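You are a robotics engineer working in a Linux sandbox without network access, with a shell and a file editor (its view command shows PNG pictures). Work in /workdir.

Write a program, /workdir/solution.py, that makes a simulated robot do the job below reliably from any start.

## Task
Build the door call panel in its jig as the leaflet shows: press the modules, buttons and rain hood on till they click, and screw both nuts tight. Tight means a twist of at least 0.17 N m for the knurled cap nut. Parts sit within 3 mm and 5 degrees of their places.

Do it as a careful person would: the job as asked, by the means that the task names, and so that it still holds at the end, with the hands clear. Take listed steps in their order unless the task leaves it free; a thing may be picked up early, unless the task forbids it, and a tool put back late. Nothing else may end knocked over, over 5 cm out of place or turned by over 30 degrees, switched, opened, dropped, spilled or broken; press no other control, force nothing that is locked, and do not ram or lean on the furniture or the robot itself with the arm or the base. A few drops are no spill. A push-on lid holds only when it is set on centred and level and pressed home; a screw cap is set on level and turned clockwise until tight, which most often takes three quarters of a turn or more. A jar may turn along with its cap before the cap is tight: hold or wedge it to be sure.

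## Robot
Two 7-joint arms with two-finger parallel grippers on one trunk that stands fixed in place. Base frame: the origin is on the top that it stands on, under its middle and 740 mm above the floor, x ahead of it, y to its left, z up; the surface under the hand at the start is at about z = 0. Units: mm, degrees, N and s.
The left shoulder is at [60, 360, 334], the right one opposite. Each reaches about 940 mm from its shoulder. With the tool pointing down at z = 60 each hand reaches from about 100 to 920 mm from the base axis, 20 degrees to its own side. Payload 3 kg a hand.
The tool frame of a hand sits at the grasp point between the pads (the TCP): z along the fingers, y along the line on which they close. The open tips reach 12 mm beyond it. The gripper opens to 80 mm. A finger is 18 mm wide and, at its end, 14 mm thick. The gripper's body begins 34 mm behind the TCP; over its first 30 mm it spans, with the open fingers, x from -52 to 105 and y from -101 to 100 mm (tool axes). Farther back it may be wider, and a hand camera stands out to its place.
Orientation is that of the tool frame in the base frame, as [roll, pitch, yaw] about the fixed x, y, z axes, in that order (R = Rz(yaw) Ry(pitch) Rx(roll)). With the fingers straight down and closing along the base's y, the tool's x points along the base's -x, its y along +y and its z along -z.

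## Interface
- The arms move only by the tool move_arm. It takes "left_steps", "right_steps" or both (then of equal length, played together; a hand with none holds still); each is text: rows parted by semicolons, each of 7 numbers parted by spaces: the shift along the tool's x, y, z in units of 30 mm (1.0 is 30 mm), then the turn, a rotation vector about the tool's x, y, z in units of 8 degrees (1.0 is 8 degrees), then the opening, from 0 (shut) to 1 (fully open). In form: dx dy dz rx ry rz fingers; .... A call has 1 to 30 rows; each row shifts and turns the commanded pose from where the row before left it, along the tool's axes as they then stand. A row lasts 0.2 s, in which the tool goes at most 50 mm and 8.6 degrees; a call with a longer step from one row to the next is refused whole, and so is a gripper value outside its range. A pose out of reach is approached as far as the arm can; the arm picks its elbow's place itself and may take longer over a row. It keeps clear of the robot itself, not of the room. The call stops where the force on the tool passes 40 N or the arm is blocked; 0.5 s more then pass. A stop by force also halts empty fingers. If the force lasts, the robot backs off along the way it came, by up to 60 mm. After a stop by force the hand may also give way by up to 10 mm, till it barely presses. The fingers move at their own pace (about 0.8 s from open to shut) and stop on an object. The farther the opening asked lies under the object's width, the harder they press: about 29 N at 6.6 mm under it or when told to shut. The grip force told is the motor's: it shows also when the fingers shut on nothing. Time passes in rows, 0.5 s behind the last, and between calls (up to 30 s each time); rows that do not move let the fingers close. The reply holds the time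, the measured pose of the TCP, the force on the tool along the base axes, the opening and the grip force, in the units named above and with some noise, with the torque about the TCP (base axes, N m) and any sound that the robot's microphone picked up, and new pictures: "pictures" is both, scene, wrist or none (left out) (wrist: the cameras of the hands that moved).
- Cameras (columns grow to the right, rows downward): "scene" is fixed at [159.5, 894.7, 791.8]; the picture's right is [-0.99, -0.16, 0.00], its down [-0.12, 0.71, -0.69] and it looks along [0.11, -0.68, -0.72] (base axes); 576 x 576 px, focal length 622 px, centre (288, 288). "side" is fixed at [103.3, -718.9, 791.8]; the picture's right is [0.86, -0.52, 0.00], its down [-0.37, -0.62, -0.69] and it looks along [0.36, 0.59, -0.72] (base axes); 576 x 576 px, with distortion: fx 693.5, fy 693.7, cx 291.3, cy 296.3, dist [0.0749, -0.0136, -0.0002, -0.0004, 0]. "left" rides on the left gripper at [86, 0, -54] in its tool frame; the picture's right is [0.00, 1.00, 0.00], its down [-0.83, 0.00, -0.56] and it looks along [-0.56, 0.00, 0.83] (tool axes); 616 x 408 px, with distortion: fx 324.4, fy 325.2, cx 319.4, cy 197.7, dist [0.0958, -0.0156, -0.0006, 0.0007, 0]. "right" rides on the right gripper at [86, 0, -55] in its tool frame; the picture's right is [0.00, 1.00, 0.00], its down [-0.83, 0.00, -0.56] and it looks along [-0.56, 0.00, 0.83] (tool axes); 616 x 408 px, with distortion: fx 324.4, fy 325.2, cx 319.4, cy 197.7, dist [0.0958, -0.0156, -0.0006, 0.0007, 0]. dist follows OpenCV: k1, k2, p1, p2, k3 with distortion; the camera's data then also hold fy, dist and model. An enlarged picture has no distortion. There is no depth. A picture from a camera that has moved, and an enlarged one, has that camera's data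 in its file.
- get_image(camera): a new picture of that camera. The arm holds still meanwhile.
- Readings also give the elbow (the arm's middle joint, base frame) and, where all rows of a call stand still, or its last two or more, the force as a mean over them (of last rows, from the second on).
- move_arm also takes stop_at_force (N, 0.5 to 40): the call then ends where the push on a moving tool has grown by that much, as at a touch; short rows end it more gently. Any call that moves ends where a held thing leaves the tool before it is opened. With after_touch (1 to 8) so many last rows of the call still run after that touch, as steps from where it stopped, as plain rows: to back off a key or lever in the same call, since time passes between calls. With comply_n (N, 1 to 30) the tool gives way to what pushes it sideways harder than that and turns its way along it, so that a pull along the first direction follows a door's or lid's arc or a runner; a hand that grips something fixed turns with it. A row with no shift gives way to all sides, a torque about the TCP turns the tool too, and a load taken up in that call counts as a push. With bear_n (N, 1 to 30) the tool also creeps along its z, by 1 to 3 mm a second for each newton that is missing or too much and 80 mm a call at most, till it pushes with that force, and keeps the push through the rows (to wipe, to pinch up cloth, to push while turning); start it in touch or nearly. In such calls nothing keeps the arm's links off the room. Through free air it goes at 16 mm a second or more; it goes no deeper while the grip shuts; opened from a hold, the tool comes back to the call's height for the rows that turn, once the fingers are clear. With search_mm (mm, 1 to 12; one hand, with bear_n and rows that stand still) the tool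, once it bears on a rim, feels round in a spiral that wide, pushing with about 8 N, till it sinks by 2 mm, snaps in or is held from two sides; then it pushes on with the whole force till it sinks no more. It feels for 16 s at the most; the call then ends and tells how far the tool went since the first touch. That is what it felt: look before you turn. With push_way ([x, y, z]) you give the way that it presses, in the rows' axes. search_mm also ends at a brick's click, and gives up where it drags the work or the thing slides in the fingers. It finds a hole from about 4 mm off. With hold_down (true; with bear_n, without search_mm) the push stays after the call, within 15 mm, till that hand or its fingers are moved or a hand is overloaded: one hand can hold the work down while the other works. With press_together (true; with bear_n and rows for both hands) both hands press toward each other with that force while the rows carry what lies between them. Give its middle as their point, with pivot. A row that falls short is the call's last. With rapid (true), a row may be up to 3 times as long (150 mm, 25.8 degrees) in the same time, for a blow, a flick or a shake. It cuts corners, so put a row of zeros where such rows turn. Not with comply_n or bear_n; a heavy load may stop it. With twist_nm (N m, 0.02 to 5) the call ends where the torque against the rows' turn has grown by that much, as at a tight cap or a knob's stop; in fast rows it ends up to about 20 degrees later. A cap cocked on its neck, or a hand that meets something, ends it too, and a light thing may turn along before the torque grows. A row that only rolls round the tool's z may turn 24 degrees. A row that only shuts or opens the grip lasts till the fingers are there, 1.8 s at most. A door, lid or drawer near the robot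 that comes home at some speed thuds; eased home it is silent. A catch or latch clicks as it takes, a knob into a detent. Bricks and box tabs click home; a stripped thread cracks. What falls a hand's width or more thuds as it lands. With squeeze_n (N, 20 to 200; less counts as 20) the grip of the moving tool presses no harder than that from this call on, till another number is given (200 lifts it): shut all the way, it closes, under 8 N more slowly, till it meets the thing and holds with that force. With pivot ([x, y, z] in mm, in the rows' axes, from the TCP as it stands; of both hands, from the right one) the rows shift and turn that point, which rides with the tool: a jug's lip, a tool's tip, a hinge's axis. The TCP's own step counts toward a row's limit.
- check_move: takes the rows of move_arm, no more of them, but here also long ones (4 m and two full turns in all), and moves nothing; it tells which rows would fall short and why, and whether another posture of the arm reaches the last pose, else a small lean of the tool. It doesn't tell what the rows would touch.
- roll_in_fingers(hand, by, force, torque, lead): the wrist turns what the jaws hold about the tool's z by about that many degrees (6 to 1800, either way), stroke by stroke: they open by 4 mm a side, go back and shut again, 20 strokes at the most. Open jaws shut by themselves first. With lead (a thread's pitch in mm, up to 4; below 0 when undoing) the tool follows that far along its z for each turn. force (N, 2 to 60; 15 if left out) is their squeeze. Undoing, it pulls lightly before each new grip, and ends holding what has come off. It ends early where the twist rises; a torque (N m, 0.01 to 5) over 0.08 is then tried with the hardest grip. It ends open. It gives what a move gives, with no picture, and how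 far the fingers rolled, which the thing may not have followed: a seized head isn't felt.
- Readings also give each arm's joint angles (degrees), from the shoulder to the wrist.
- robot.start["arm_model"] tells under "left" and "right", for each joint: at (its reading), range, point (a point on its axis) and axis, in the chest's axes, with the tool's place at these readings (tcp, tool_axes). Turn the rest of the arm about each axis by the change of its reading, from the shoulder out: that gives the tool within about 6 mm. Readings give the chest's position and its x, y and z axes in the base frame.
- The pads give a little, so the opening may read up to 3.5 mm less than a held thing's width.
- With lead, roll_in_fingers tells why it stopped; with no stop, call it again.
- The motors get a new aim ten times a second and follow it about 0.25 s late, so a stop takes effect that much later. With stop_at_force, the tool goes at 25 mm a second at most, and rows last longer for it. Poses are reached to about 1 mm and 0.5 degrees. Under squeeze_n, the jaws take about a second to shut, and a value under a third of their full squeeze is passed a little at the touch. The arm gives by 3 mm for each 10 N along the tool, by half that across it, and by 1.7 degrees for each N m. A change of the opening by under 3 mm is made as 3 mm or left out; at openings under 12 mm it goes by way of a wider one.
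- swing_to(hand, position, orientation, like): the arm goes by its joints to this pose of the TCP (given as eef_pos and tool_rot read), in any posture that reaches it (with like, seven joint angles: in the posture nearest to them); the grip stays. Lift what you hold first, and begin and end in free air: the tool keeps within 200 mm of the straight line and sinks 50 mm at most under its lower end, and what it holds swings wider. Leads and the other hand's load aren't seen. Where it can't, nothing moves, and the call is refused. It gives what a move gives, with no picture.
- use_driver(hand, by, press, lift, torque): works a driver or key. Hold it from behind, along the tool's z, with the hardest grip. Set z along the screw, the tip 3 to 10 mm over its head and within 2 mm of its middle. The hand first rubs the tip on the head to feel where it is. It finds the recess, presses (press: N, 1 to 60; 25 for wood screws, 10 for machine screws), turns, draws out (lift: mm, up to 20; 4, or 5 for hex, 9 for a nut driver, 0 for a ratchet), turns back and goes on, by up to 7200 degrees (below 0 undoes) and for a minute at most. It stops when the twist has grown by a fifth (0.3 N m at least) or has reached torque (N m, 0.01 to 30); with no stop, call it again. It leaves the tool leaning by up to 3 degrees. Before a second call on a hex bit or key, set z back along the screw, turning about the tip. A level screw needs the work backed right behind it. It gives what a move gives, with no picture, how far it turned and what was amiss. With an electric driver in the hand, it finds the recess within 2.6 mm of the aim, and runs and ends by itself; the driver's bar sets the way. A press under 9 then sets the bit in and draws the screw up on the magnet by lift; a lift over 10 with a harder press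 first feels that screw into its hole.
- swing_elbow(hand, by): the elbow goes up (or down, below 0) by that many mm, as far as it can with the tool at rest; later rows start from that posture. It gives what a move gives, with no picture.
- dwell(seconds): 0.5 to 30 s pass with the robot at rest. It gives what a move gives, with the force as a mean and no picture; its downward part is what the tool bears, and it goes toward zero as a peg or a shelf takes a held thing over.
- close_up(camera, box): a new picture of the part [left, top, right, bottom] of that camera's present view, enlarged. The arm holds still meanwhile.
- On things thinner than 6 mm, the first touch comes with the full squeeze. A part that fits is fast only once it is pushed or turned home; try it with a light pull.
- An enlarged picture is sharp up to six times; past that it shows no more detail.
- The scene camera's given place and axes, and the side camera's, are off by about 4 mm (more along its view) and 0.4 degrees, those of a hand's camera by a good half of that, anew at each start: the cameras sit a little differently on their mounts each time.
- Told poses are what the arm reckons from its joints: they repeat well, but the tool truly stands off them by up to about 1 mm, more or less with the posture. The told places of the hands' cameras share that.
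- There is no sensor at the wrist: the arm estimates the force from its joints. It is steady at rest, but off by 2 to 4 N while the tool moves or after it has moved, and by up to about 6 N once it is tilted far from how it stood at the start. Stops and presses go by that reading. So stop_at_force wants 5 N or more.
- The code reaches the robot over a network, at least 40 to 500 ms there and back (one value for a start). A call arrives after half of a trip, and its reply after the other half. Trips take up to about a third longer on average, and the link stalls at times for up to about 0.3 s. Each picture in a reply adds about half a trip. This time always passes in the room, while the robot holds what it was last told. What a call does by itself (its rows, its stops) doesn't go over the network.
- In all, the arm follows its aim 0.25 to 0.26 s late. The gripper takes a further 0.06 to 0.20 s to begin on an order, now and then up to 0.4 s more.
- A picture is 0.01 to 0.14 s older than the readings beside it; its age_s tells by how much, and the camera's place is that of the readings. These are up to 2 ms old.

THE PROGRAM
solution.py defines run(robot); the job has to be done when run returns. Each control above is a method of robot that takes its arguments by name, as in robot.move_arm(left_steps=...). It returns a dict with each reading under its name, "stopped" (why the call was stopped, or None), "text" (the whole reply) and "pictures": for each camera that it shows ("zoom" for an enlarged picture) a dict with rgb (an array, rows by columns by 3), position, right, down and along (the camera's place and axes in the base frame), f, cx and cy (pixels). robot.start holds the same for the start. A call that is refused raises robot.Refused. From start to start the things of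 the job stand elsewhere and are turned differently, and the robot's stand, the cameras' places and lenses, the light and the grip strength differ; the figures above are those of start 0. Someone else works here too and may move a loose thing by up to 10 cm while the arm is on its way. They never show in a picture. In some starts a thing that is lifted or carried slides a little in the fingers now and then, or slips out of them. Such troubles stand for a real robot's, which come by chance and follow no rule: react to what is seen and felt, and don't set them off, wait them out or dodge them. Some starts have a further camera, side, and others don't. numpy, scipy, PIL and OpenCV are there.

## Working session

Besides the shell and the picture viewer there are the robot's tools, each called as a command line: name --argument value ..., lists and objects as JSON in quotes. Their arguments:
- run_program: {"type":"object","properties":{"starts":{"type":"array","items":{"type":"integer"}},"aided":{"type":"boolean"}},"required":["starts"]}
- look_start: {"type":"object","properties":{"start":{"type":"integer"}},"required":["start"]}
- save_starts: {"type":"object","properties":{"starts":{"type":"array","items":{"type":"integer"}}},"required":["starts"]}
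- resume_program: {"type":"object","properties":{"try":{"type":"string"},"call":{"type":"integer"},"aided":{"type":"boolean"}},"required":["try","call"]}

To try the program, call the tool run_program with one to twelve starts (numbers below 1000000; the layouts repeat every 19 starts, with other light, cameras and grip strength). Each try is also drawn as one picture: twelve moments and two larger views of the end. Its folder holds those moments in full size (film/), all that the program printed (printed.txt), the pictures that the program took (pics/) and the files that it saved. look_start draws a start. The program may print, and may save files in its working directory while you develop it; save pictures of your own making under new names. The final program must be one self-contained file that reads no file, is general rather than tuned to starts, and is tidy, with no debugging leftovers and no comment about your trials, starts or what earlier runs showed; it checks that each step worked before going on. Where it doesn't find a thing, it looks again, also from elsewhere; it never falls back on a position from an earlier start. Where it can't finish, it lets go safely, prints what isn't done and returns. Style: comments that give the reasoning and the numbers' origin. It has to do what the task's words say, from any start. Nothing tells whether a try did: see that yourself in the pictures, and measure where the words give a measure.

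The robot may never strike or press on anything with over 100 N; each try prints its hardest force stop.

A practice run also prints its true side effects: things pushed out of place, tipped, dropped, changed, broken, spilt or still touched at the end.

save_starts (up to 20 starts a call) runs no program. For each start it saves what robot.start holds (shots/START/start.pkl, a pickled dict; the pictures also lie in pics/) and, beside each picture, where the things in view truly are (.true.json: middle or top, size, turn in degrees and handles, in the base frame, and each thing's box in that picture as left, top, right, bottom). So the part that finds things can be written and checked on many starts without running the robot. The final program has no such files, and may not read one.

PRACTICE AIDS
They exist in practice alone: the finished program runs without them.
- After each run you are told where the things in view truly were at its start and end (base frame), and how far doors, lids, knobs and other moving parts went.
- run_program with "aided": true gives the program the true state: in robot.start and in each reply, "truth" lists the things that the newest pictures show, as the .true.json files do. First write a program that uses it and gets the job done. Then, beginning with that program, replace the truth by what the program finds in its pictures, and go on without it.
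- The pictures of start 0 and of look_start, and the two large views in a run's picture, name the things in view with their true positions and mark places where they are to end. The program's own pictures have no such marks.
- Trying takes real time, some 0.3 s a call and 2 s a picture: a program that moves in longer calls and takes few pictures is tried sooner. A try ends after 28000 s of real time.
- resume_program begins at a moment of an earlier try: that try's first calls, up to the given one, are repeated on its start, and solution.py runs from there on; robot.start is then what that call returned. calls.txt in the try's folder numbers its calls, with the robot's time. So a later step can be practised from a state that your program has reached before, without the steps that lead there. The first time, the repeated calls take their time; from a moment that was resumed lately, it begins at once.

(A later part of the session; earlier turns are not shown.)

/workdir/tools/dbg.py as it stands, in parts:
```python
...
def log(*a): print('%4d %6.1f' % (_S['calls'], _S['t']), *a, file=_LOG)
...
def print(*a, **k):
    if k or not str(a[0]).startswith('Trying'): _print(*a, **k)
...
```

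```bash
cd /workdir; cat > tools/seg.sh <<'EOF'
#!/bin/sh
# seg.sh RUN FROM TO [width]
awk -v a=$2 -v b=$3 '$1>=a && $1<=b {$2=""; print}' /workdir/runs/$1/log.txt | sed 's/  */ /g; s/stopped in row/row/; s/; the commanded pose is now the measured one//' | cut -c1-${4:-160}; echo
EOF
chmod +x tools/seg.sh; tools/seg.sh 037_start1997 134 299; tools/seg.sh 037_start2006 106 157
```

```text
137 fit view_load board sup 0.70 by [-0.49 -0.04 -0.15 -0.08 0.06 0.26]
140 lower 1.04
142 fit view_load board sup 0.64 by [0.02 0.08 -0.25 -0.15 -0.13 -0.11]
142 down board mean [0.53 -0.18 1.26] max 1.5
146 fit view_seat panel sup 0.64 by [0.09 0.17 -0.55 0.02 -0.00 -0.01] 255.4 50.0 9.5 0.0 0.0 -90.0
146 fit check_seat board sup 0.74 by [0.43 0.32 2.27 0.26 -0.60 -0.02] 255.9 50.3 21.7 0.6 0.3 -90.0
146 fit check_seat board sup 0.74 by [0.42 0.60 -2.40 0.38 -1.08 -0.00] 255.9 50.6 22.1 1.1 0.4 -90.0
146 CHECK board miss 3.1 [-0.32 0.43 2.27 0.60 0.26 -0.02] fast True [256.0, 50.0, 29.0] -90.0 0
146 TROUBLE the board is not home yet
146 PLAN board cpu 16 right cost 2.5 w 28 lean -1/0 G -29.5 0.0 22.6 180.0 0.0 0.0 -> seat
165 fit view_seat panel sup 0.55 by [0.47 0.74 -0.05 -0.00 0.00 -0.06] 255.9 50.7 9.9 -0.0 -0.0 -90.1
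169 fit take board sup 0.70 by [0.28 -0.89 -0.27 -0.11 -0.01 -0.16] 256.2 49.4 21.5 0.6 0.2 -90.2
173 grip r z 44.4 F [1.3, -0.8, 2.2] M [0.17, 0.05, 0.12] o 26.6 36.2
178 fit view_load board sup 0.67 by [-0.23 0.18 0.70 -0.28 0.31 0.17]
181 lower 6.10
183 fit view_load board sup 0.70 by [-0.07 -0.09 0.18 0.33 -0.56 0.11]
183 HIGH board mean [0.31 0.43 5.87] max 7.4
184 insert r z 44.3 F [1.0, 0.0, 1.0] M [0.06, 0.03, 0.13] o 26.6 37.1 STOP the right tool went since the first touch: [0.0, -2.9, -5.0] row 4 (right hand): it 
186 fit view_load board sup 0.71 by [0.00 -0.14 0.04 0.28 -0.16 -0.26]
186 down board mean [0.17 -2.45 0.94] max 1.6
190 fit view_seat panel sup 0.69 by [0.11 -0.75 -0.24 -0.01 0.00 -0.08] 256.0 50.0 9.8 -0.0 -0.0 -90.2
190 fit check_seat board sup 0.67 by [-0.32 -1.63 1.13 0.21 -0.14 -0.24] 255.7 48.4 20.9 0.1 0.2 -90.4
190 fit check_seat board sup 0.68 by [-0.32 -1.95 -3.15 -0.05 -0.34 -0.31] 255.7 48.0 21.6 0.3 -0.1 -90.5
190 CHECK board miss 2.4 [1.63 -0.32 1.13 0.14 0.21 -0.24] fast True [255.0, 49.0, 29.0] -90.0 0
190 PLAN camera cpu 17 left cost 2.4 w 30 lean 15/15 G 3.1 0.0 23.5 180.0 -15.0 180.0 -> seat
208 fit view_seat panel sup 0.72 by [-0.52 -1.96 0.18 -0.00 -0.00 0.05] 255.5 48.0 10.2 0.0 -0.0 -90.1
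215 fit take camera sup 0.82 by [-0.40 -0.58 0.59 -0.02 -0.01 0.02] 323.9 -313.7 0.7 -0.0 0.0 107.5
219 grip l z 24.0 F [1.1, 1.4, 0.6] M [-0.07, 0.15, 0.16] o 29.2 36.9
226 fit view_load camera sup 0.83 by [0.63 0.01 -0.63 -0.08 0.37 0.00]
229 lower 7.17
231 fit view_load camera sup 0.84 by [0.16 -0.03 -0.25 0.10 0.13 -0.00]
231 HIGH camera mean [-0.43 -0.36 7.33] max 7.4
231 TROUBLE the camera does not go onto its seat
239 fit view_load camera sup 0.81 by [-0.08 -0.00 0.03 0.01 -0.02 -0.08]
242 lower 0.54
244 PLAN camera cpu 19 right cost 2.2 w 30 lean 30/30 G -6.8 0.0 23.5 180.0 -30.0 0.0 -> seat
267 fit view_seat panel sup 0.70 by [0.31 1.51 -0.26 -0.00 0.00 -0.00] 255.8 49.5 9.7 -0.0 -0.0 -90.1
273 fit take camera sup 0.76 by [-0.18 -0.30 0.12 -0.00 0.01 0.11] 323.7 -314.0 0.8 0.0 -0.0 -162.4
277 grip r z 23.7 F [1.9, -0.6, 0.7] M [0.13, 0.1, 0.13] o 29.2 38.3
283 fit view_load camera sup 0.77 by [0.54 -0.12 -1.09 0.04 -0.03 0.14]
286 lower 3.79
288 fit view_load camera sup 0.83 by [-0.24 0.03 0.33 -0.08 0.16 0.08]
288 down camera mean [0.35 0.40 3.39] max 3.5
289 press r z 46.0 F [0.5, 0.0, 1.2] M [0.1, 0.09, 0.06] o 29.2 38.4 STOP heard: snap
293 fit view_seat panel sup 0.69 by [0.30 0.85 -0.03 -0.00 0.00 -0.06] 256.1 50.4 10.0 -0.0 -0.0 -90.2
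293 fit check_seat camera sup 0.67 by [-0.37 1.39 2.19 6.16 -0.46 -0.30] 256.0 150.3 23.8 0.4 6.2 -90.4
293 fit check_seat camera sup 0.68 by [-0.38 1.28 -2.04 6.34 -0.45 -0.30] 256.0 150.2 24.5 0.4 6.3 -90.4
293 CHECK camera miss 4.1 [-1.39 -0.38 2.19 0.45 6.16 -0.30] fast True [255.0, 148.0, 35.0] -90.0 0
293 TROUBLE the camera is not home yet
293 PLAN camera cpu 20 right cost 0.4 w 30 lean -6/-6 G -0.0 0.0 19.5 180.0 0.0 0.0 -> seat
299 fit take camera sup 0.45 by [-0.01 -2.04 -0.33 0.01 0.01 -0.17] 256.0 148.2 23.4 0.4 6.2 -90.6
299 TROUBLE the camera is not where it was

111 fit take board sup 0.76 by [-0.64 2.85 0.93 0.02 0.01 -0.05] 346.5 644.9 0.8 -0.0 0.1 121.8
115 grip l z 18.7 F [-0.3, -4.1, 1.3] M [0.24, 0.01, 0.36] o 26.9 44.8
125 fit view_load board sup 0.71 by [0.56 -0.04 0.10 -0.23 -0.29 0.15]
128 lower 0.32
130 PLAN board cpu 15 right cost 16.7 w 28 lean -45/45 G -20.7 0.0 17.9 180.0 -45.0 180.0 -> 110.0 120.0 0.0 0.0 0.0 60.0
148 fit take board sup 0.08 by [-1.55 0.36 0.67 0.00 -0.01 0.04] 264.3 -32.5 118.2 -73.4 -90.0 -166.5
148 TROUBLE the board is not where it was
154 identify 144 0.63 board 310.3 -132.3 18.2 -180.0 0.1 112.2
154 PLAN board cpu 16
154 TROUBLE no way is found to move the board
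157 identify 214 0.61 board 312.2 -135.3 19.5 -180.0 -0.1 -67.6
157 PLAN board cpu 16
157 TROUBLE no way is found to move the board
```

```bash
cd /workdir; grep -h CHECK runs/037*/log.txt | python3 -c "
import sys,numpy as np,collections
d=collections.defaultdict(list)
for l in sys.stdin:
    k=l.split()[3]; v=np.array(l[l.index('[')+1:l.index(']')].split(),float)
    if 'fast True' in l: d[k].append(v)
np.set_printoptions(precision=2,suppress=True)
for k,v in d.items(): print(k,len(v),np.median(v,0),np.std(v,0))
"; tools/seg.sh 037_start1999 305 356; tools/seg.sh 037_start2008 128 150;  tools/seg.sh 037_start2008 236 275; tools/seg.sh 037_start2008 435 552
```

```text
backplate 10 [-0.94 -0.16 -0.35 -0.15  0.1   0.01] [0.8  0.28 0.2  0.23 0.13 0.17]
board 11 [0.43 0.31 1.2  0.3  0.21 0.01] [0.76 0.47 0.53 0.37 0.14 0.13]
camera 9 [ 0.04 -0.24  1.28 -0.04  0.09  0.08] [0.8  0.35 0.5  0.22 1.89 0.15]
speaker 8 [-0.04 -0.03  0.57  0.08  0.58 -0.1 ] [0.79 0.24 0.2  0.07 0.39 0.31]
red 6 [ 0.97  0.06  0.7   0.29 -0.24  0.03] [0.78 0.28 0.22 0.17 0.34 0.21]
yellow 6 [ 0.47  0.15  0.78  0.24 -0.21  0.03] [0.42 0.14 0.21 0.16 0.29 0.3 ]
green 6 [ 0.66 -0.01  0.56  0.21 -0.08 -0.29] [0.39 0.09 0.15 0.08 0.29 0.38]
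blue 6 [ 0.9  -0.01  0.71  0.07 -0.01  0.03] [0.38 0.23 0.22 0.15 0.29 0.62]
reader 6 [ 0.13  0.02  0.99  0.04  0.17 -0.01] [0.27 0.19 0.25 0.12 0.39 0.09]
fascia 6 [ 0.27  0.34 -0.61  0.02  0.08  0.01] [0.43 0.15 0.17 0.06 0.1  0.18]
nut 11 [-0.44 -0.08 -0.33  0.36  0.76 -0.08] [0.39 0.44 0.27 1.05 0.94 0.21]
hood 2 [-0.96 -0.54 -0.26 -0.23 -0.11  0.17] [0.24 0.01 0.24 0.19 0.12 0.02]
306 fit view_load speaker sup 0.48 by [0.07 -0.08 0.07 0.22 1.12 -0.18]
306 down speaker mean [1.18 -0.71 1.27] max 1.7
307 press r z 46.6 F [-6.5, -4.8, 34.0] M [-0.15, 0.15, -0.08] o 29.4 31.8 heard: snap
311 fit view_seat panel sup 0.56 by [0.42 2.33 0.12 0.03 0.01 -0.22] 256.0 252.9 10.1 -0.0 0.0 -90.1
311 fit check_seat speaker sup 0.72 by [0.32 -1.35 0.52 0.64 -0.11 -0.85] 256.4 312.0 22.3 0.1 0.7 -91.0
311 fit check_seat speaker sup 0.42 by [0.47 -5.19 -3.64 -11.08 0.21 -1.68] 256.6 308.2 23.1 -0.0 -11.1 -91.8
311 CHECK speaker miss 2.1 [1.36 0.32 0.52 0.11 0.64 -0.85] fast True [256.0, 311.0, 35.0] 89.0 0
311 PLAN red cpu 43 right cost 12.1 w 30 lean 15/15 G -9.0 0.0 14.2 180.0 75.0 180.0 -> 103.8 129.2 9.0 -60.0 90.0 0.0
319 fit take red sup 0.76 by [-0.11 0.36 0.46 -0.00 0.00 0.30] 163.4 145.4 9.6 -116.7 90.0 109.7
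323 grip r z 18.5 F [-0.6, -0.3, 0.8] M [0.21, 0.12, 0.03] o 29.4 32.3
331 fit view_load red sup 0.91 by [0.80 -0.06 0.06 -0.05 -0.06 -0.02]
334 lower 0.67
336 PLAN red cpu 47 right cost 8.6 w 30 lean -30/45 G -10.7 0.0 17.9 180.0 -60.0 0.0 -> 270.0 -20.0 0.0 0.0 0.0 180.0
347 TROUBLE the right arm cannot reach down there
348 PLAN red cpu 50 right cost 10.6 w 30 lean -30/45 G -10.7 0.0 17.9 180.0 -60.0 0.0 -> 270.0 -20.0 0.0 0.0 0.0 180.0
351 TROUBLE the right arm cannot reach down there
352 PLAN red cpu 53 right cost 12.6 w 30 lean -30/45 G -10.7 0.0 17.9 180.0 -60.0 0.0 -> 270.0 -20.0 0.0 0.0 0.0 180.0
355 TROUBLE the right arm cannot reach down there
356 PLAN red cpu 57 right cost 14.6 w 30 lean -30/45 G -10.7 0.0 17.9 180.0 -60.0 0.0 -> 270.0 -20.0 0.0 0.0 0.0 180.0

128 grip l z 22.7 F [-1.7, -0.4, -0.8] M [0.03, -0.1, 0.15] o 11.2 28.1
138 fit view_load board sup 0.06 by [1.46 0.10 0.86 -0.34 0.61 -0.19]
138 TROUBLE the board does not show in the fingers as it should
146 fit view_load board sup 0.09 by [-1.26 -0.04 -2.83 0.51 -0.96 -0.01]
146 TROUBLE the board does not show in the fingers as it should

236 fit view_seat panel sup 0.66 by [0.03 -0.69 -0.19 -0.02 0.00 -0.05] 206.2 200.4 9.8 0.0 -0.0 -90.3
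236 fit check_seat board sup 0.64 by [-0.44 -1.90 1.07 0.30 -0.20 -0.34] 205.8 198.5 20.9 0.2 0.3 -90.7
236 fit check_seat board sup 0.62 by [-0.44 -2.14 -3.44 0.15 -0.62 -0.39] 205.8 198.3 21.4 0.6 0.1 -90.7
236 CHECK board miss 2.7 [1.90 -0.44 1.07 0.20 0.30 -0.34] fast True [206.0, 199.0, 29.0] -90.0 0
236 PLAN camera cpu 28 right cost 6.2 w 30 lean -15/-15 G -0.0 -16.6 25.0 -180.0 15.0 -90.0 -> seat
242 fit view_seat panel sup 0.65 by [0.24 -0.94 0.28 0.00 0.01 0.01] 206.5 199.5 10.3 -0.0 0.0 -90.3
248 fit take camera sup 0.75 by [-0.01 1.21 0.77 0.00 0.01 -0.10] 271.1 -161.5 0.7 0.0 0.0 107.8
252 grip r z 25.7 F [-0.5, 0.4, 0.3] M [-0.16, 0.01, 0.14] o 29.2 28.2
253 rise r z 85.3 F [0.3, 1.3, -0.8] M [-0.09, -0.01, -0.05] o 0.0 21.1 STOP row 4 (right hand): the held thing left the tool
253 TROUBLE the camera slipped out of the fingers
262 identify 49 0.60 camera 255.0 -133.0 15.2 90.0 -0.0 168.9 | 0.46 speaker
262 PLAN camera cpu 33 right cost 11.8 w 30 lean -30/45 G 0.0 15.0 13.4 -180.0 -60.0 -90.0 -> 450.0 -80.0 0.0 0.0 0.0 30.0
269 fit take camera sup 0.77 by [-0.34 1.52 0.43 -0.01 -0.00 -0.16] 254.6 -131.4 15.6 90.0 0.0 168.8
273 grip r z 30.7 F [-0.3, 0.1, 2.8] M [0.03, -0.01, 0.12] o 29.6 27.8

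435 lower 0.20
437 PLAN red cpu 69 left cost 6.5 w 30 lean 45/-30 G -11.8 0.0 20.6 180.0 45.0 180.0 -> 410.0 -20.0 0.0 0.0 0.0 120.0
445 fit take red sup 0.56 by [0.24 -0.92 0.04 0.01 -0.01 -0.12] 421.1 -14.7 9.0 -178.6 90.0 31.2
449 grip l z 21.0 F [-1.3, -0.1, 0.5] M [0.1, 0.02, -0.12] o 29.6 27.9
453 travel l z 98.0 F [0.1, 1.8, 0.6] M [-0.24, -0.04, 0.03] o 0.0 22.2 STOP stopped (left hand): the held thing left the tool
453 TROUBLE the red slipped out of the fingers
476 identify 49 0.63 red 468.3 123.1 25.1 -180.0 -0.0 -31.7 | 0.58 blue
476 PLAN red cpu 70
476 TROUBLE no way is found to move the red
500 identify 49 0.75 green 467.5 124.3 25.0 -180.0 0.0 148.1 | 0.75 red
502 identify 49 0.73 green 242.5 -48.2 9.3 45.6 90.0 139.1 | 0.39 nut
526 identify 49 0.38 nut 396.8 132.3 11.5 1.6 90.0 -148.6 | 0.36 hood
528 identify 49 0.76 green 243.6 -49.3 9.1 54.4 90.0 148.1 | 0.44 nut
530 identify 49 0.63 red 468.5 123.2 25.2 -180.0 0.0 148.1 | 0.58 blue
530 PLAN red cpu 74
530 TROUBLE no way is found to move the red
551 identify 49 0.75 green 467.5 123.9 25.0 180.0 0.0 148.1 | 0.75 red
551 PLAN red cpu 75
551 TROUBLE no way is found to move the red
```

```bash
cd /workdir; wc -l src/*.py; ls tools; cat src/70_job.py
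```

```text
   73 src/10_geometry.py
  314 src/20_shapes.py
   48 src/25_colour.py
  193 src/30_fit.py
  126 src/35_search.py
  128 src/50_chain.py
  130 src/55_room.py
  304 src/60_arm.py
  198 src/65_grasp.py
  125 src/68_finder.py
  311 src/70_job.py
 1950 total
b1.py
b2.py
b3.py
b4.py
b5.py
base.py
bundle.py
c1.py
dbg.py
dev.py
dry.py
e1.py
e2.py
e3.py
e4.py
e5.py
e6.py
exp1.py
fing.py
k1.py
k2.py
k3.py
k4.py
k5.py
k6.py
kin0.py
layouts.py
ld.py
lg.sh
mk.sh
mk2.sh
mont.py
p1.py
p2.py
p3.py
p4.py
p5.py
plan1.py
plan2.py
plan3.py
res.py
seg.sh
sm.sh
sub.py
sv.py
sweep.py
truthfit.py
x1.py
x2.py
x3.py
x4.py
x5.py
x6.py
x7.py
x8.py
xa.py
xb.py


# ---------------------------------------------------------------------------------------------
# The job
# ---------------------------------------------------------------------------------------------

# The leaflet's steps: each part, its place along the panel and its height over the table.
STEPS = [('backplate', 0, 10), ('board', 0, 20),
         *[(kind, x, 21.6) for kind, (x, *_) in MODULES.items()],
         ('fascia', 0, 26), ('nut', -STUD_X, 45.5), ('nut', STUD_X, 45.5), ('hood', -117.5, 36.5)]
CLICKING = (*MODULES, 'hood')
SQUEEZE = 40        # N; enough to press a part home, and a nut slips in it before its thread suffers
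MATCH = 0.45        # from close by, 0.6 and more of a shape's edges show; a wrong pose has under 0.4
TWIST = 0.35        # N m; twice what the nuts need, as the arm's estimate of it is rough
THREAD = 6.5        # mm that a nut goes down its stud, at 1 mm a turn


class Job:
    def __init__(self, robot):
        self.jig, self.parts = Thing('jig'), [Thing(*step) for step in STEPS]
        self.room = Room([self.jig, *self.parts])
        self.arms = left, right = [Arm(robot, name, self.room) for name in ('left', 'right')]
        left.other, right.other = right, left
        self.finder, self.planner = Finder(self.room, self.arms), Planner(self.room, self.arms)
        self.troubles = Trouble, robot.Refused
        self.origin = None      # where the part in the hand was picked up

    # -- the panel --

    @property
    def built(self):
        """The parts that are on so far; they shift together within the jig's play."""
        return [part for part in self.parts if part.fitted] or [self.jig]

    def seat(self, part, like=np.eye(4)):
        """Where a part belongs; of the ways that it may face there, the one most like a pose."""
        base = self.built[0]
        seat = base.pose @ inverse(base.seat) @ part.seat
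        return min((seat @ S for S in part.shape.symmetries), key=lambda T: apart(T, like)[1])

    def view_seat(self, arm, part):
        """Take a picture round a part's seat, and measure in it where the panel stands."""
        corners = box_corners(part.shape.bounds + [[[-45, 45], [-15, 15], [0, 0]]])
        view = arm.look(apply(self.seat(part), corners))
        built, base, fingers = self.built, self.built[0], view.blockers
        view.blockers = fingers + [part.item] * part.seated
        places = [inverse(base.pose) @ thing.pose for thing in built]
        panel = joined([(thing.shape, T) for thing, T in zip(built, places)])
        level = on_table(*base.pose[:2, 3], heading(base.pose[:3, 0])) @ base.seat
        error = 4 if base is self.jig else 1.2      # the jig has been seen from afar only
        pose, support = fit_pose(panel, level, [view], [error, error, 0.7, 0.05, 0.05, error / 4])
        if support < 0.7 * MATCH:       # many of the panel's edges lie in its own shade
            raise Trouble('the panel does not look as it should')
        for thing, T in zip(built, places):
            thing.pose = pose @ T
        view.blockers = fingers + [thing.item for thing in built]
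        return view

    def check_seat(self, arm, part):
        """Measure a part that was just let go; gives how far its corners are off their places."""
        view = self.view_seat(arm, part)
        shape, seat, tilt = part.shape, self.seat(part, part.pose), 120 / part.shape.size.max()
        # It lies either on its seat, or some mm higher and aslant.
        fits = [fit_pose(shape, shift(z=z) @ seat, [view], np.repeat([error, error * tilt], 3))
                for z, error in ((0, 1), (5, 2.5))]
        part.pose, support = max(fits, key=lambda fit: fit[1] + 0.03 * (fit is fits[0]))
        if support < MATCH:
            part.lose()
            raise Trouble(f'the {part.kind} does not show on its seat')
        misses = apply(part.pose, shape.corners) - apply(seat, shape.corners)
        return np.linalg.norm(misses, axis=1).max()

    # -- carrying --

    def approach(self, arm, tool):
        self.planner.at = arm, tool
        arm.hover(tool)

    def take(self, part, move):
        """Look at a part from close by, and shut the fingers on it."""
        arm, shape = move.arm, part.shape
        arm.grip(move.width + JAW_ROOM)
        self.approach(arm, part.pose @ move.grasp)
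        view = arm.look(apply(part.pose, box_corners(shape.bounds + (-12, 12))))
        view.blockers += self.room.known([part])
        pose, support = fit_pose(shape, part.pose, [view], lying(shape, 2.5))
        if support < MATCH:
            part.lose()
            raise Trouble(f'the {part.kind} is not where it was')
        part.pose, tool = pose, pose @ move.grasp
        arm.move(shift(z=arm.aim[2, 3] - tool[2, 3]) @ tool)
        if arm.touch(tool, 12) and arm.aim[2, 3] > tool[2, 3] + 2:
            raise Trouble(f'the hand met something over the {part.kind}')
        arm.grip(0, squeeze_n=SQUEEZE)
        if not -3.5 < arm.read('opening') - move.width < 1.5:
            raise Trouble(f'the fingers did not close on the {part.kind} as planned')

    def pick(self, part, move):
        self.take(part, move)
        arm, self.origin = move.arm, part.pose
        arm.load = Load(part, inverse(part.pose) @ arm.aim, move.width)
        part.lose()
        arm.rise(arm.aim)

    def view_load(self, arm):
        """Measure how the part sits in the fingers: the pads leave it free in their own plane."""
        part, grasp, _ = arm.load
        corners = apply(arm.pose @ inverse(grasp), box_corners(part.shape.bounds + (-8, 8)))
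        view = arm.look(corners)
        pose, support = fit_pose(part.shape, arm.pose @ inverse(grasp), [view],
                                 [2, 0.3, 2, 0.7, 3, 0.7], arm.pose)
        if support < MATCH:
            raise Trouble(f'the {part.kind} does not show in the fingers as it should')
        arm.load = arm.load._replace(grasp=inverse(pose) @ arm.pose)
        return pose

    def lower(self, arm, target):
        """Lower the load to a pose till it touches; gives how far over that it stopped."""
        self.view_load(arm)
        tool = target @ arm.load.grasp
        arm.move(shift(z=max(arm.aim[2, 3] - tool[2, 3], 40)) @ tool)
        arm.touch(shift(z=-6) @ tool, 36)
        return arm.pose[2, 3] - tool[2, 3]

    def lay_down(self, arm, target, result):
        self.approach(arm, target @ arm.load.grasp)
        if self.lower(arm, target) > 4:
            raise Trouble('something lies in the way on the table')
        arm.load.thing.pose = result
        arm.let_go()

    # -- fitting --

    def height_over(self, arm, target):
        """How far the load's highest end stands over its seat; infinite if it is beside it."""
        corners = box_corners(arm.load.thing.shape.bounds)
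        off = apply(self.view_load(arm), corners) - apply(target, corners)
        return off[:, 2].max() if norm(off[:, :2].mean(0)) < 5 else np.inf

    def insert(self, arm, target):
        """Bring the load down onto its seat, and feel for that where the load hangs on a rim."""
        part = arm.load.thing
        # A module goes in to 2.5 mm over its seat; it hangs at 4 mm on its header's chamfer and at
        # 7 mm on its top. An end of a long part hangs at 6 mm or more.
        allowed = THREAD + 3 if part.kind == 'nut' else 3.5
        for attempt in range(3):
            self.lower(arm, target)
            height = self.height_over(arm, target)
            if part.kind == 'camera' and height > 6.3 and (part.tries < 3 or attempt):
                # Its top is square but its socket is oblong, so it may be a quarter turn off. Both
                # ways get a plain try first, as feeling round would push it off the header.
                arm.load = arm.load._replace(grasp=turn(z=-90) @ arm.load.grasp)
                self.origin = self.origin @ turn(z=90)
                break
            if allowed < height < 15:
                arm.move(rest=4, bear_n=8, search_mm=2 + attempt, push_way=list(-arm.aim[2, :3]))
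                height = self.height_over(arm, target)
            if height <= allowed:
                part.pose, arm.load = shift(z=height) @ target, None
                part.score, part.seated = 1.0, True
                return
            arm.rise(target @ arm.load.grasp)
        raise Trouble(f'the {part.kind} does not go onto its seat')

    def press(self, arm, part):
        """Press a push fit till it clicks. It takes up to 25 N; the arm gives 9 mm under 30 N."""
        arm.move(shift(z=-16) @ arm.aim, step=1.5, stop_at_force=30)
        part.fast |= 'snap' in arm.sounds

    def free_turn(self, arm, stud, way):
        """The poses through which the hand can turn about a stud, clockwise or back."""
        q, poses = arm.joints, []
        for angle in range(8, 170, 8):
            tool = screwed(stud, way * angle) @ arm.aim
            q, reached = arm.chain.solve(tool[None], q, free=True)
            if not reached[0] or arm.chain.slack(q)[0] < 4 or arm.self_gap(q)[0] < 0:
                break
            poses.append(tool)
        while poses and not arm.can(*poses):
            poses = poses[:-2]
        return poses

    def screw(self, arm, nut, move):
        """Turn a nut down stroke by stroke, till it stops the hand, and again after a new grip."""
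        seat_z, was_stopped = self.seat(nut)[2, 3], False
        left = nut.pose[2, 3] - seat_z      # in mm, and so in turns
        for _ in range(60):
            start, poses = arm.aim, self.free_turn(arm, nut.pose, 1)
            # A millimetre too deep gives the 3 N that make the thread catch.
            poses = [shift(z=-1 - 8 * i / 360) @ T for i, T in enumerate(poses)]
            stopped = arm.move(*poses, twist_nm=TWIST)
            angle = apart(start, arm.pose)[1]
            left -= angle / 360
            nut.pose = shift(z=seat_z + max(left, 0) - nut.pose[2, 3]) @ nut.pose
            if stopped and was_stopped and angle < 50:
                nut.fast = 'torque' in stopped and left < 2
                return
            if left < -3.5:
                return
            was_stopped = stopped
            arm.grip(move.width + JAW_ROOM)
            # The next grip is the planned one, centred on the nut where it now stands.
            yaw = heading(arm.aim[:3, 1]) - heading((nut.pose @ move.grasp)[:3, 1])
            arm.move(nut.pose @ turn(z=yaw) @ move.grasp)
            arm.move(*self.free_turn(arm, nut.pose, -1))
            arm.grip(0, squeeze_n=SQUEEZE)
            if abs(arm.read('opening') - move.width) > 3:
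                return

    def fit(self, part, move):
        """Take a part to its seat, unless it lies there already, and fix it there."""
        arm = move.arm
        arm.sounds = ''
        if part.seated:
            self.take(part, move)
        else:
            # The arm's errors change with its posture, so the seat is measured in the one that counts.
            arm.grip(move.width + JAW_ROOM)
            self.approach(arm, move.target @ move.grasp)
            self.view_seat(arm, part)
            target = self.seat(part, move.target)
            self.pick(part, move)
            self.approach(arm, target @ arm.load.grasp)
            part.tries, part.fast = part.tries + 1, False
            self.insert(arm, target)
        if part.kind == 'nut':
            self.screw(arm, part, move)
        elif part.kind in CLICKING:
            self.press(arm, part)
        else:
            part.fast = True
        arm.let_go()
        miss = self.check_seat(arm, part)
        if miss > 3 or not part.fast:
            # A part that only lacks its last push or turns stays there; any other is taken off.
            part.seated = part.kind in CLICKING and miss < 4.5 or part.kind == 'nut' and miss < THREAD + 3
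            raise Trouble(f'the {part.kind} is not home yet')
        if part is not self.parts[0]:
            part.pose = self.seat(part, part.pose)
        part.fitted = True

    # -- the whole --

    def recover(self, part):
        """Put back what is held, and lift the hands clear."""
        self.planner.failures.append(self.planner.at)
        for arm in self.arms:
            if arm.load:
                with contextlib.suppress(Trouble):
                    arm.rise(arm.aim)
                    self.lay_down(arm, self.origin, self.origin)
                    return
            if arm.load:
                with contextlib.suppress(Trouble):
                    arm.touch(shift(z=-arm.aim[2, 3]) @ arm.aim, 0)
                part.lose(arm.aim[:3, 3])
            if arm.aim[2, 3] < 90:
                arm.let_go()

    def advance(self, part):
        """Make one move with a part: to its seat, or to a spot for a new grip."""
        move = self.planner.plan(part, self.seat(part))
        if move.arm is None:
            if not part.seated:
                part.lose()
            raise Trouble(f'no way is found to move the {part.kind}')
        if move.result is None:
            self.fit(part, move)
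        else:
            self.pick(part, move)
            self.lay_down(move.arm, move.target, move.result)

    def explore(self):
        for arm in self.arms:
            # The leaflet stands 265 mm high, from x = 500 on.
            up = shift(z=420 - arm.aim[2, 3]) @ arm.aim
            arm.move(shift(z=np.clip(350 - arm.aim[2, 3], 0, 100)) @ arm.aim,
                     shift(x=min(0, 520 - up[0, 3])) @ up)
        self.finder.survey()
        if self.jig.pose is None and not self.finder.seek(self.jig):
            raise Trouble('the jig is not found')
        self.jig.seated = True

    def build(self):
        for part in self.parts:
            rounds = 0
            while not part.fitted:
                rounds += 1
                if rounds > 10:
                    raise Trouble(f'the {part.kind} could not be fitted')
                if part.pose is None and not self.finder.seek(part):
                    raise Trouble(f'the {part.kind} is not found')
                try:
                    self.advance(part)
                except self.troubles as trouble:
                    print(f'Trying again: {trouble}.')
                    self.recover(part)


def run(robot):
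    job = Job(robot)
    try:
        job.explore()
        job.build()
    except job.troubles as trouble:
        print(f'Giving up: {trouble}.')
    for arm in job.arms:
        with contextlib.suppress(*job.troubles):
            arm.travel(PARKED)
    left = [part.kind for part in job.parts if not part.fitted]
    print(f'Not done: {", ".join(left)}.' if left else 'The panel is built.')
```

```bash
cd /workdir; cat src/65_grasp.py
```

```text
# ---------------------------------------------------------------------------------------------
# Choosing the arm, the grasp, and a spot for a change of grip. Costs add up; 1 is a mild drawback.
# ---------------------------------------------------------------------------------------------

MOST_LEAN = 45      # beyond it the gripper's body meets the table

Grasps = collections.namedtuple('Grasps', 'poses widths costs ways')
# The part is let go at the target and comes to rest at the result, which is None for its seat.
Move = collections.namedtuple('Move', 'cost arm grasp width target result')
NO_MOVE = Move(np.inf, *[None] * 5)


@functools.lru_cache(maxsize=None)
def grasps(shape):
    """Every way to pinch a shape, as poses of the tool in its frame; `ways` numbers their turns."""
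    pad = np.array([(x, 0, z) for x in np.linspace(-8, 8, 9) for z in np.linspace(-5, 11, 9)])
    rows, flips = [], (np.eye(4), turn(z=180))
    turns = shape.symmetries[:(len(shape.symmetries) + 1) // 2]     # the flips give the other half
    for way, (S, (axis, box, offsets, cost), lean) in enumerate(
            itertools.product(turns, shape.pinches, range(0, 360, 15))):
        onto_axis = turn(x=90 * (axis == 'z'), z=90 * (axis == 'x'))
        frame = S @ shift(*box.mean(0)) @ onto_axis
        half = np.abs((box[1] - box[0]) @ onto_axis[:3, :3]) / 2
        R = turn(y=lean) @ DOWN
        back = -R[:3, 2]
        for offset in offsets:
            # The fingers come along a ray through this point, and reach so deep past the surface.
            point = offset * np.eye(3)[np.abs(R[:3, 0]).argmax()]
            surface = ((half - np.sign(back) * point) / (np.abs(back) + 1e-9)).min()
            for depth in range(4, 20, 2):
                T = shift(*(point + back * (surface + TIP - depth))) @ R
                share = (np.abs(apply(T, pad)) <= half).all(1).mean()     # of the pad, that bears
                if share > 0.15:
                    total = cost + 4 * (1 - share) ** 2 + 2 * abs(offset) / shape.size[:2].max()
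                    rows += [(frame @ T @ F, 2 * half[1], total, 2 * way + i) for i, F in enumerate(flips)]
    return Grasps(*map(np.array, zip(*rows)))


def lean_costs(tools, most):
    """The fingers have to close about level, and should point about straight down."""
    lean = np.degrees(np.arccos(-tools[:, 2, 2].clip(-1, 1)))
    return np.where((lean > most + 3) | (np.abs(tools[:, 2, 1]) > 0.2), np.inf, (lean / most) ** 2)


def screwed(stud, angle):
    """A clockwise turn about a stud's axis."""
    return stud @ turn(z=-angle) @ inverse(stud)


class Planner:
    def __init__(self, room, arms):
        self.room, self.arms = room, arms
        self.failures = []      # (arm, tool pose) where something went wrong
        self.at = None          # the same for where the work is going on
        self.obstacles, self.rated = None, {}       # kept while one plan is made

    def room_costs(self, thing, pose, wanted, picking):
        """What the wanted grasps cost on a thing at a pose, where the hand has under 5 mm of room."""
        G = grasps(thing.shape)
        costs = self.rated.setdefault((pose.tobytes(), picking), np.full(len(wanted), np.nan))
        wanted = wanted & np.isnan(costs)
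        obstacles = self.obstacles
        if picking:
            obstacles = np.vstack([obstacles, spheres(apply(pose, thing.shape.bulk), 0)])
        for width in np.unique(G.widths[wanted]):
            index = np.flatnonzero(wanted & (G.widths == width))
            boxes = hand_boxes(width + JAW_ROOM) if picking else hand_boxes(width, JAW_ROOM)
            # The gripper's body is known less well than its fingers.
            gaps = np.minimum(*[self.room.box_gaps(part, pose @ G.poses[index], obstacles, 0, 5)
                                for part in (boxes[:6], boxes[6:] + (-3, 3))])
            costs[index] = np.where(gaps < 0.8, np.inf, (5 - gaps) ** 2 / 6)
        return np.nan_to_num(costs, nan=np.inf, posinf=np.inf)

    def reach_costs(self, arm, tools, stud=None):
        """What the postures cost. A nut needs a good first turn on its stud before it is let go."""
        q, costs = arm.postures(tools, HOVER)
        free = np.isfinite(costs)
        for angle in () if stud is None else (30, 60, 90, 120):
            further, cost = arm.postures(screwed(stud, angle) @ tools)
            free &= np.isfinite(cost) & (np.abs(further - q).max(1) < angle + 40)
            costs += np.where(free, cost / 6, 180 / angle)
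        for other, T in filter(None, self.failures):
            off = inverse(T) @ tools
            near = (np.linalg.norm(off[:, :3, 3], axis=1) < 30) & (np.trace(off, axis1=1, axis2=2) > 3.9)
            costs += 2 * (near & (other is arm))
        return costs

    def moves(self, thing, pose, ends, most_lean, stud=None):
        """The ways for one arm to take a thing from a pose to some (target, result), best first."""
        G, targets = grasps(thing.shape), np.array([target for target, _ in ends])
        leans = np.array([lean_costs(T @ G.poses, most_lean) for T in targets])
        picks = G.costs + lean_costs(pose @ G.poses, MOST_LEAN)
        picks[np.isinf(leans).all(0)] = np.inf
        picks += self.room_costs(thing, pose, np.isfinite(picks), True)
        rows = []
        for t, T in enumerate(targets):
            costs = picks + leans[t]
            costs += self.room_costs(thing, T, np.isfinite(costs), False)
            for way in np.unique(G.ways[np.isfinite(costs)]):
                g = np.where(G.ways == way, costs, np.inf).argmin()
                rows.append((costs[g], g, t))
        if not rows:
            return []
        costs, g, t = map(np.array, zip(*rows))
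        found, (unique, spread) = [], np.unique(g, return_inverse=True)
        for arm in self.arms:
            totals = costs + self.reach_costs(arm, pose @ G.poses[unique])[spread]
            index = np.flatnonzero(np.isfinite(totals))
            if not len(index):
                continue
            totals[index] += self.reach_costs(arm, targets[t[index]] @ G.poses[g[index]], stud)
            found += [Move(totals[i], arm, G.poses[g[i]], G.widths[g[i]], *ends[t[i]])
                      for i in np.flatnonzero(np.isfinite(totals))]
        return sorted(found, key=lambda move: move.cost)

    def to_seat(self, thing, pose, seat):
        ends = [(pose, None)] if thing.seated else [(seat @ S, None) for S in thing.shape.symmetries]
        return next(iter(self.moves(thing, pose, ends, 30, seat if thing.kind == 'nut' else None)), NO_MOVE)

    def spots(self, pose, seat):
        """Free spots on the mat, apart from each other, the handiest first."""
        cells = GROUND[::4, ::4].reshape(-1, 3)
        cells = cells[((cells[:, :2] > self.room.mat[0] + 120) & (cells[:, :2] < self.room.mat[1] - 120)).all(1)]
        obstacles = np.vstack([self.obstacles, self.arms[0].body()])
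        obstacles = obstacles[obstacles[:, 2] < 200]
        free = cKDTree(obstacles[obstacles[:, 3] == 0, :2]).query(cells[:, :2])[0]
        for x, y, _, radius in obstacles[obstacles[:, 3] > 0]:
            free = np.minimum(free, np.hypot(*(cells[:, :2] - (x, y)).T) - radius)

        def stretch(arm, points):
            """With the tool down an arm reaches from 300 to 790 mm round its base."""
            way = np.linalg.norm((points - arm.chain.shoulder)[..., :2], axis=-1)
            return np.square(np.maximum(np.abs(way - 540) - 100, 0) / 100)

        costs = np.maximum(90 - free, 0) / 20 + np.linalg.norm(cells - pose[:3, 3], axis=1) / 300
        for end in (pose[:3, 3], seat[:3, 3]):
            costs += np.min([stretch(arm, cells) + stretch(arm, end) for arm in self.arms], axis=0)
        costs[free < 40] = np.inf
        while np.isfinite(costs).any():
            spot = cells[costs.argmin()]
            yield spot
            costs[np.linalg.norm(cells - spot, axis=1) < 70] = np.inf

    def to_table(self, thing, pose, spot, rest):
        """The best moves that lay a thing down at a spot, one for each way that it may face.

        A small part that has to be turned over may be set down 15 degrees short, on one edge; it
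        tips back only from 35 degrees on, so it falls into place as the fingers open.
        """
        shape, ends = thing.shape, []
        level = np.array([on_table(*spot[:2], yaw) @ rest for yaw in range(0, 360, 30)])
        gaps = self.room.box_gaps(shape.bounds, level, self.obstacles, -99, 15)
        tilts = [np.eye(4)]
        if abs(pose[2, :3] @ rest[2, :3]) < 0.5 and not shape.is_long:
            tilts.append(turn(*(15 * np.cross(pose[2, :3], rest[2, :3]))))
        for result, tilt in itertools.product(level[gaps >= 15], tilts):
            edge = shape.corners[apply(result @ tilt, shape.corners)[:, 2].argmin()]
            edge = edge + (shape.middle - edge) * np.abs(rotvec(tilt)) / 15
            ends.append((result @ shift(*edge) @ tilt @ shift(*-edge), result))
        best = {}
        for move in self.moves(thing, pose, ends, MOST_LEAN) if ends else []:
            best.setdefault(move.result.tobytes(), move)
        return list(best.values())

    def plan(self, thing, seat):
        self.obstacles, self.rated = self.room.obstacles([thing]), {}
        return self.best_move(thing, thing.pose, seat, True)

    def best_move(self, thing, pose, seat, detours):
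        """The next move that brings a part nearer to its seat, at the cost of all that remain.

        That is straight to the seat, or upright onto the table for a new grip. Where it is hemmed
        in or upside down, it first has to be laid somewhere else, or on its side.
        """
        best = self.to_seat(thing, pose, seat)
        if best.cost < 5 or thing.seated:
            return best
        upright, *others = thing.shape.rests
        for count, spot in enumerate(itertools.islice(self.spots(pose, seat), 10)):
            if count > 1 and best.arm or count > 3 and not seen:
                break
            moves = self.to_table(thing, pose, spot, upright)
            seen = moves or count and seen
            for move in moves[:2]:
                cost = move.cost + 2 + self.to_seat(thing, move.result, seat).cost
                best = move._replace(cost=cost) if cost < best.cost else best
        if best.arm or not detours:
            return best
        for spot in itertools.islice(self.spots(pose, seat), 5):
            moves = [move for rest in others if rest[2, 2] > -0.5
                     for move in self.to_table(thing, pose, spot, rest)]
            for move in sorted(moves, key=lambda move: move.cost)[:3]:
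                onward = self.best_move(thing, move.result, seat, False)
                if onward.arm:
                    return move._replace(cost=move.cost + 2 + onward.cost)
        return best
```

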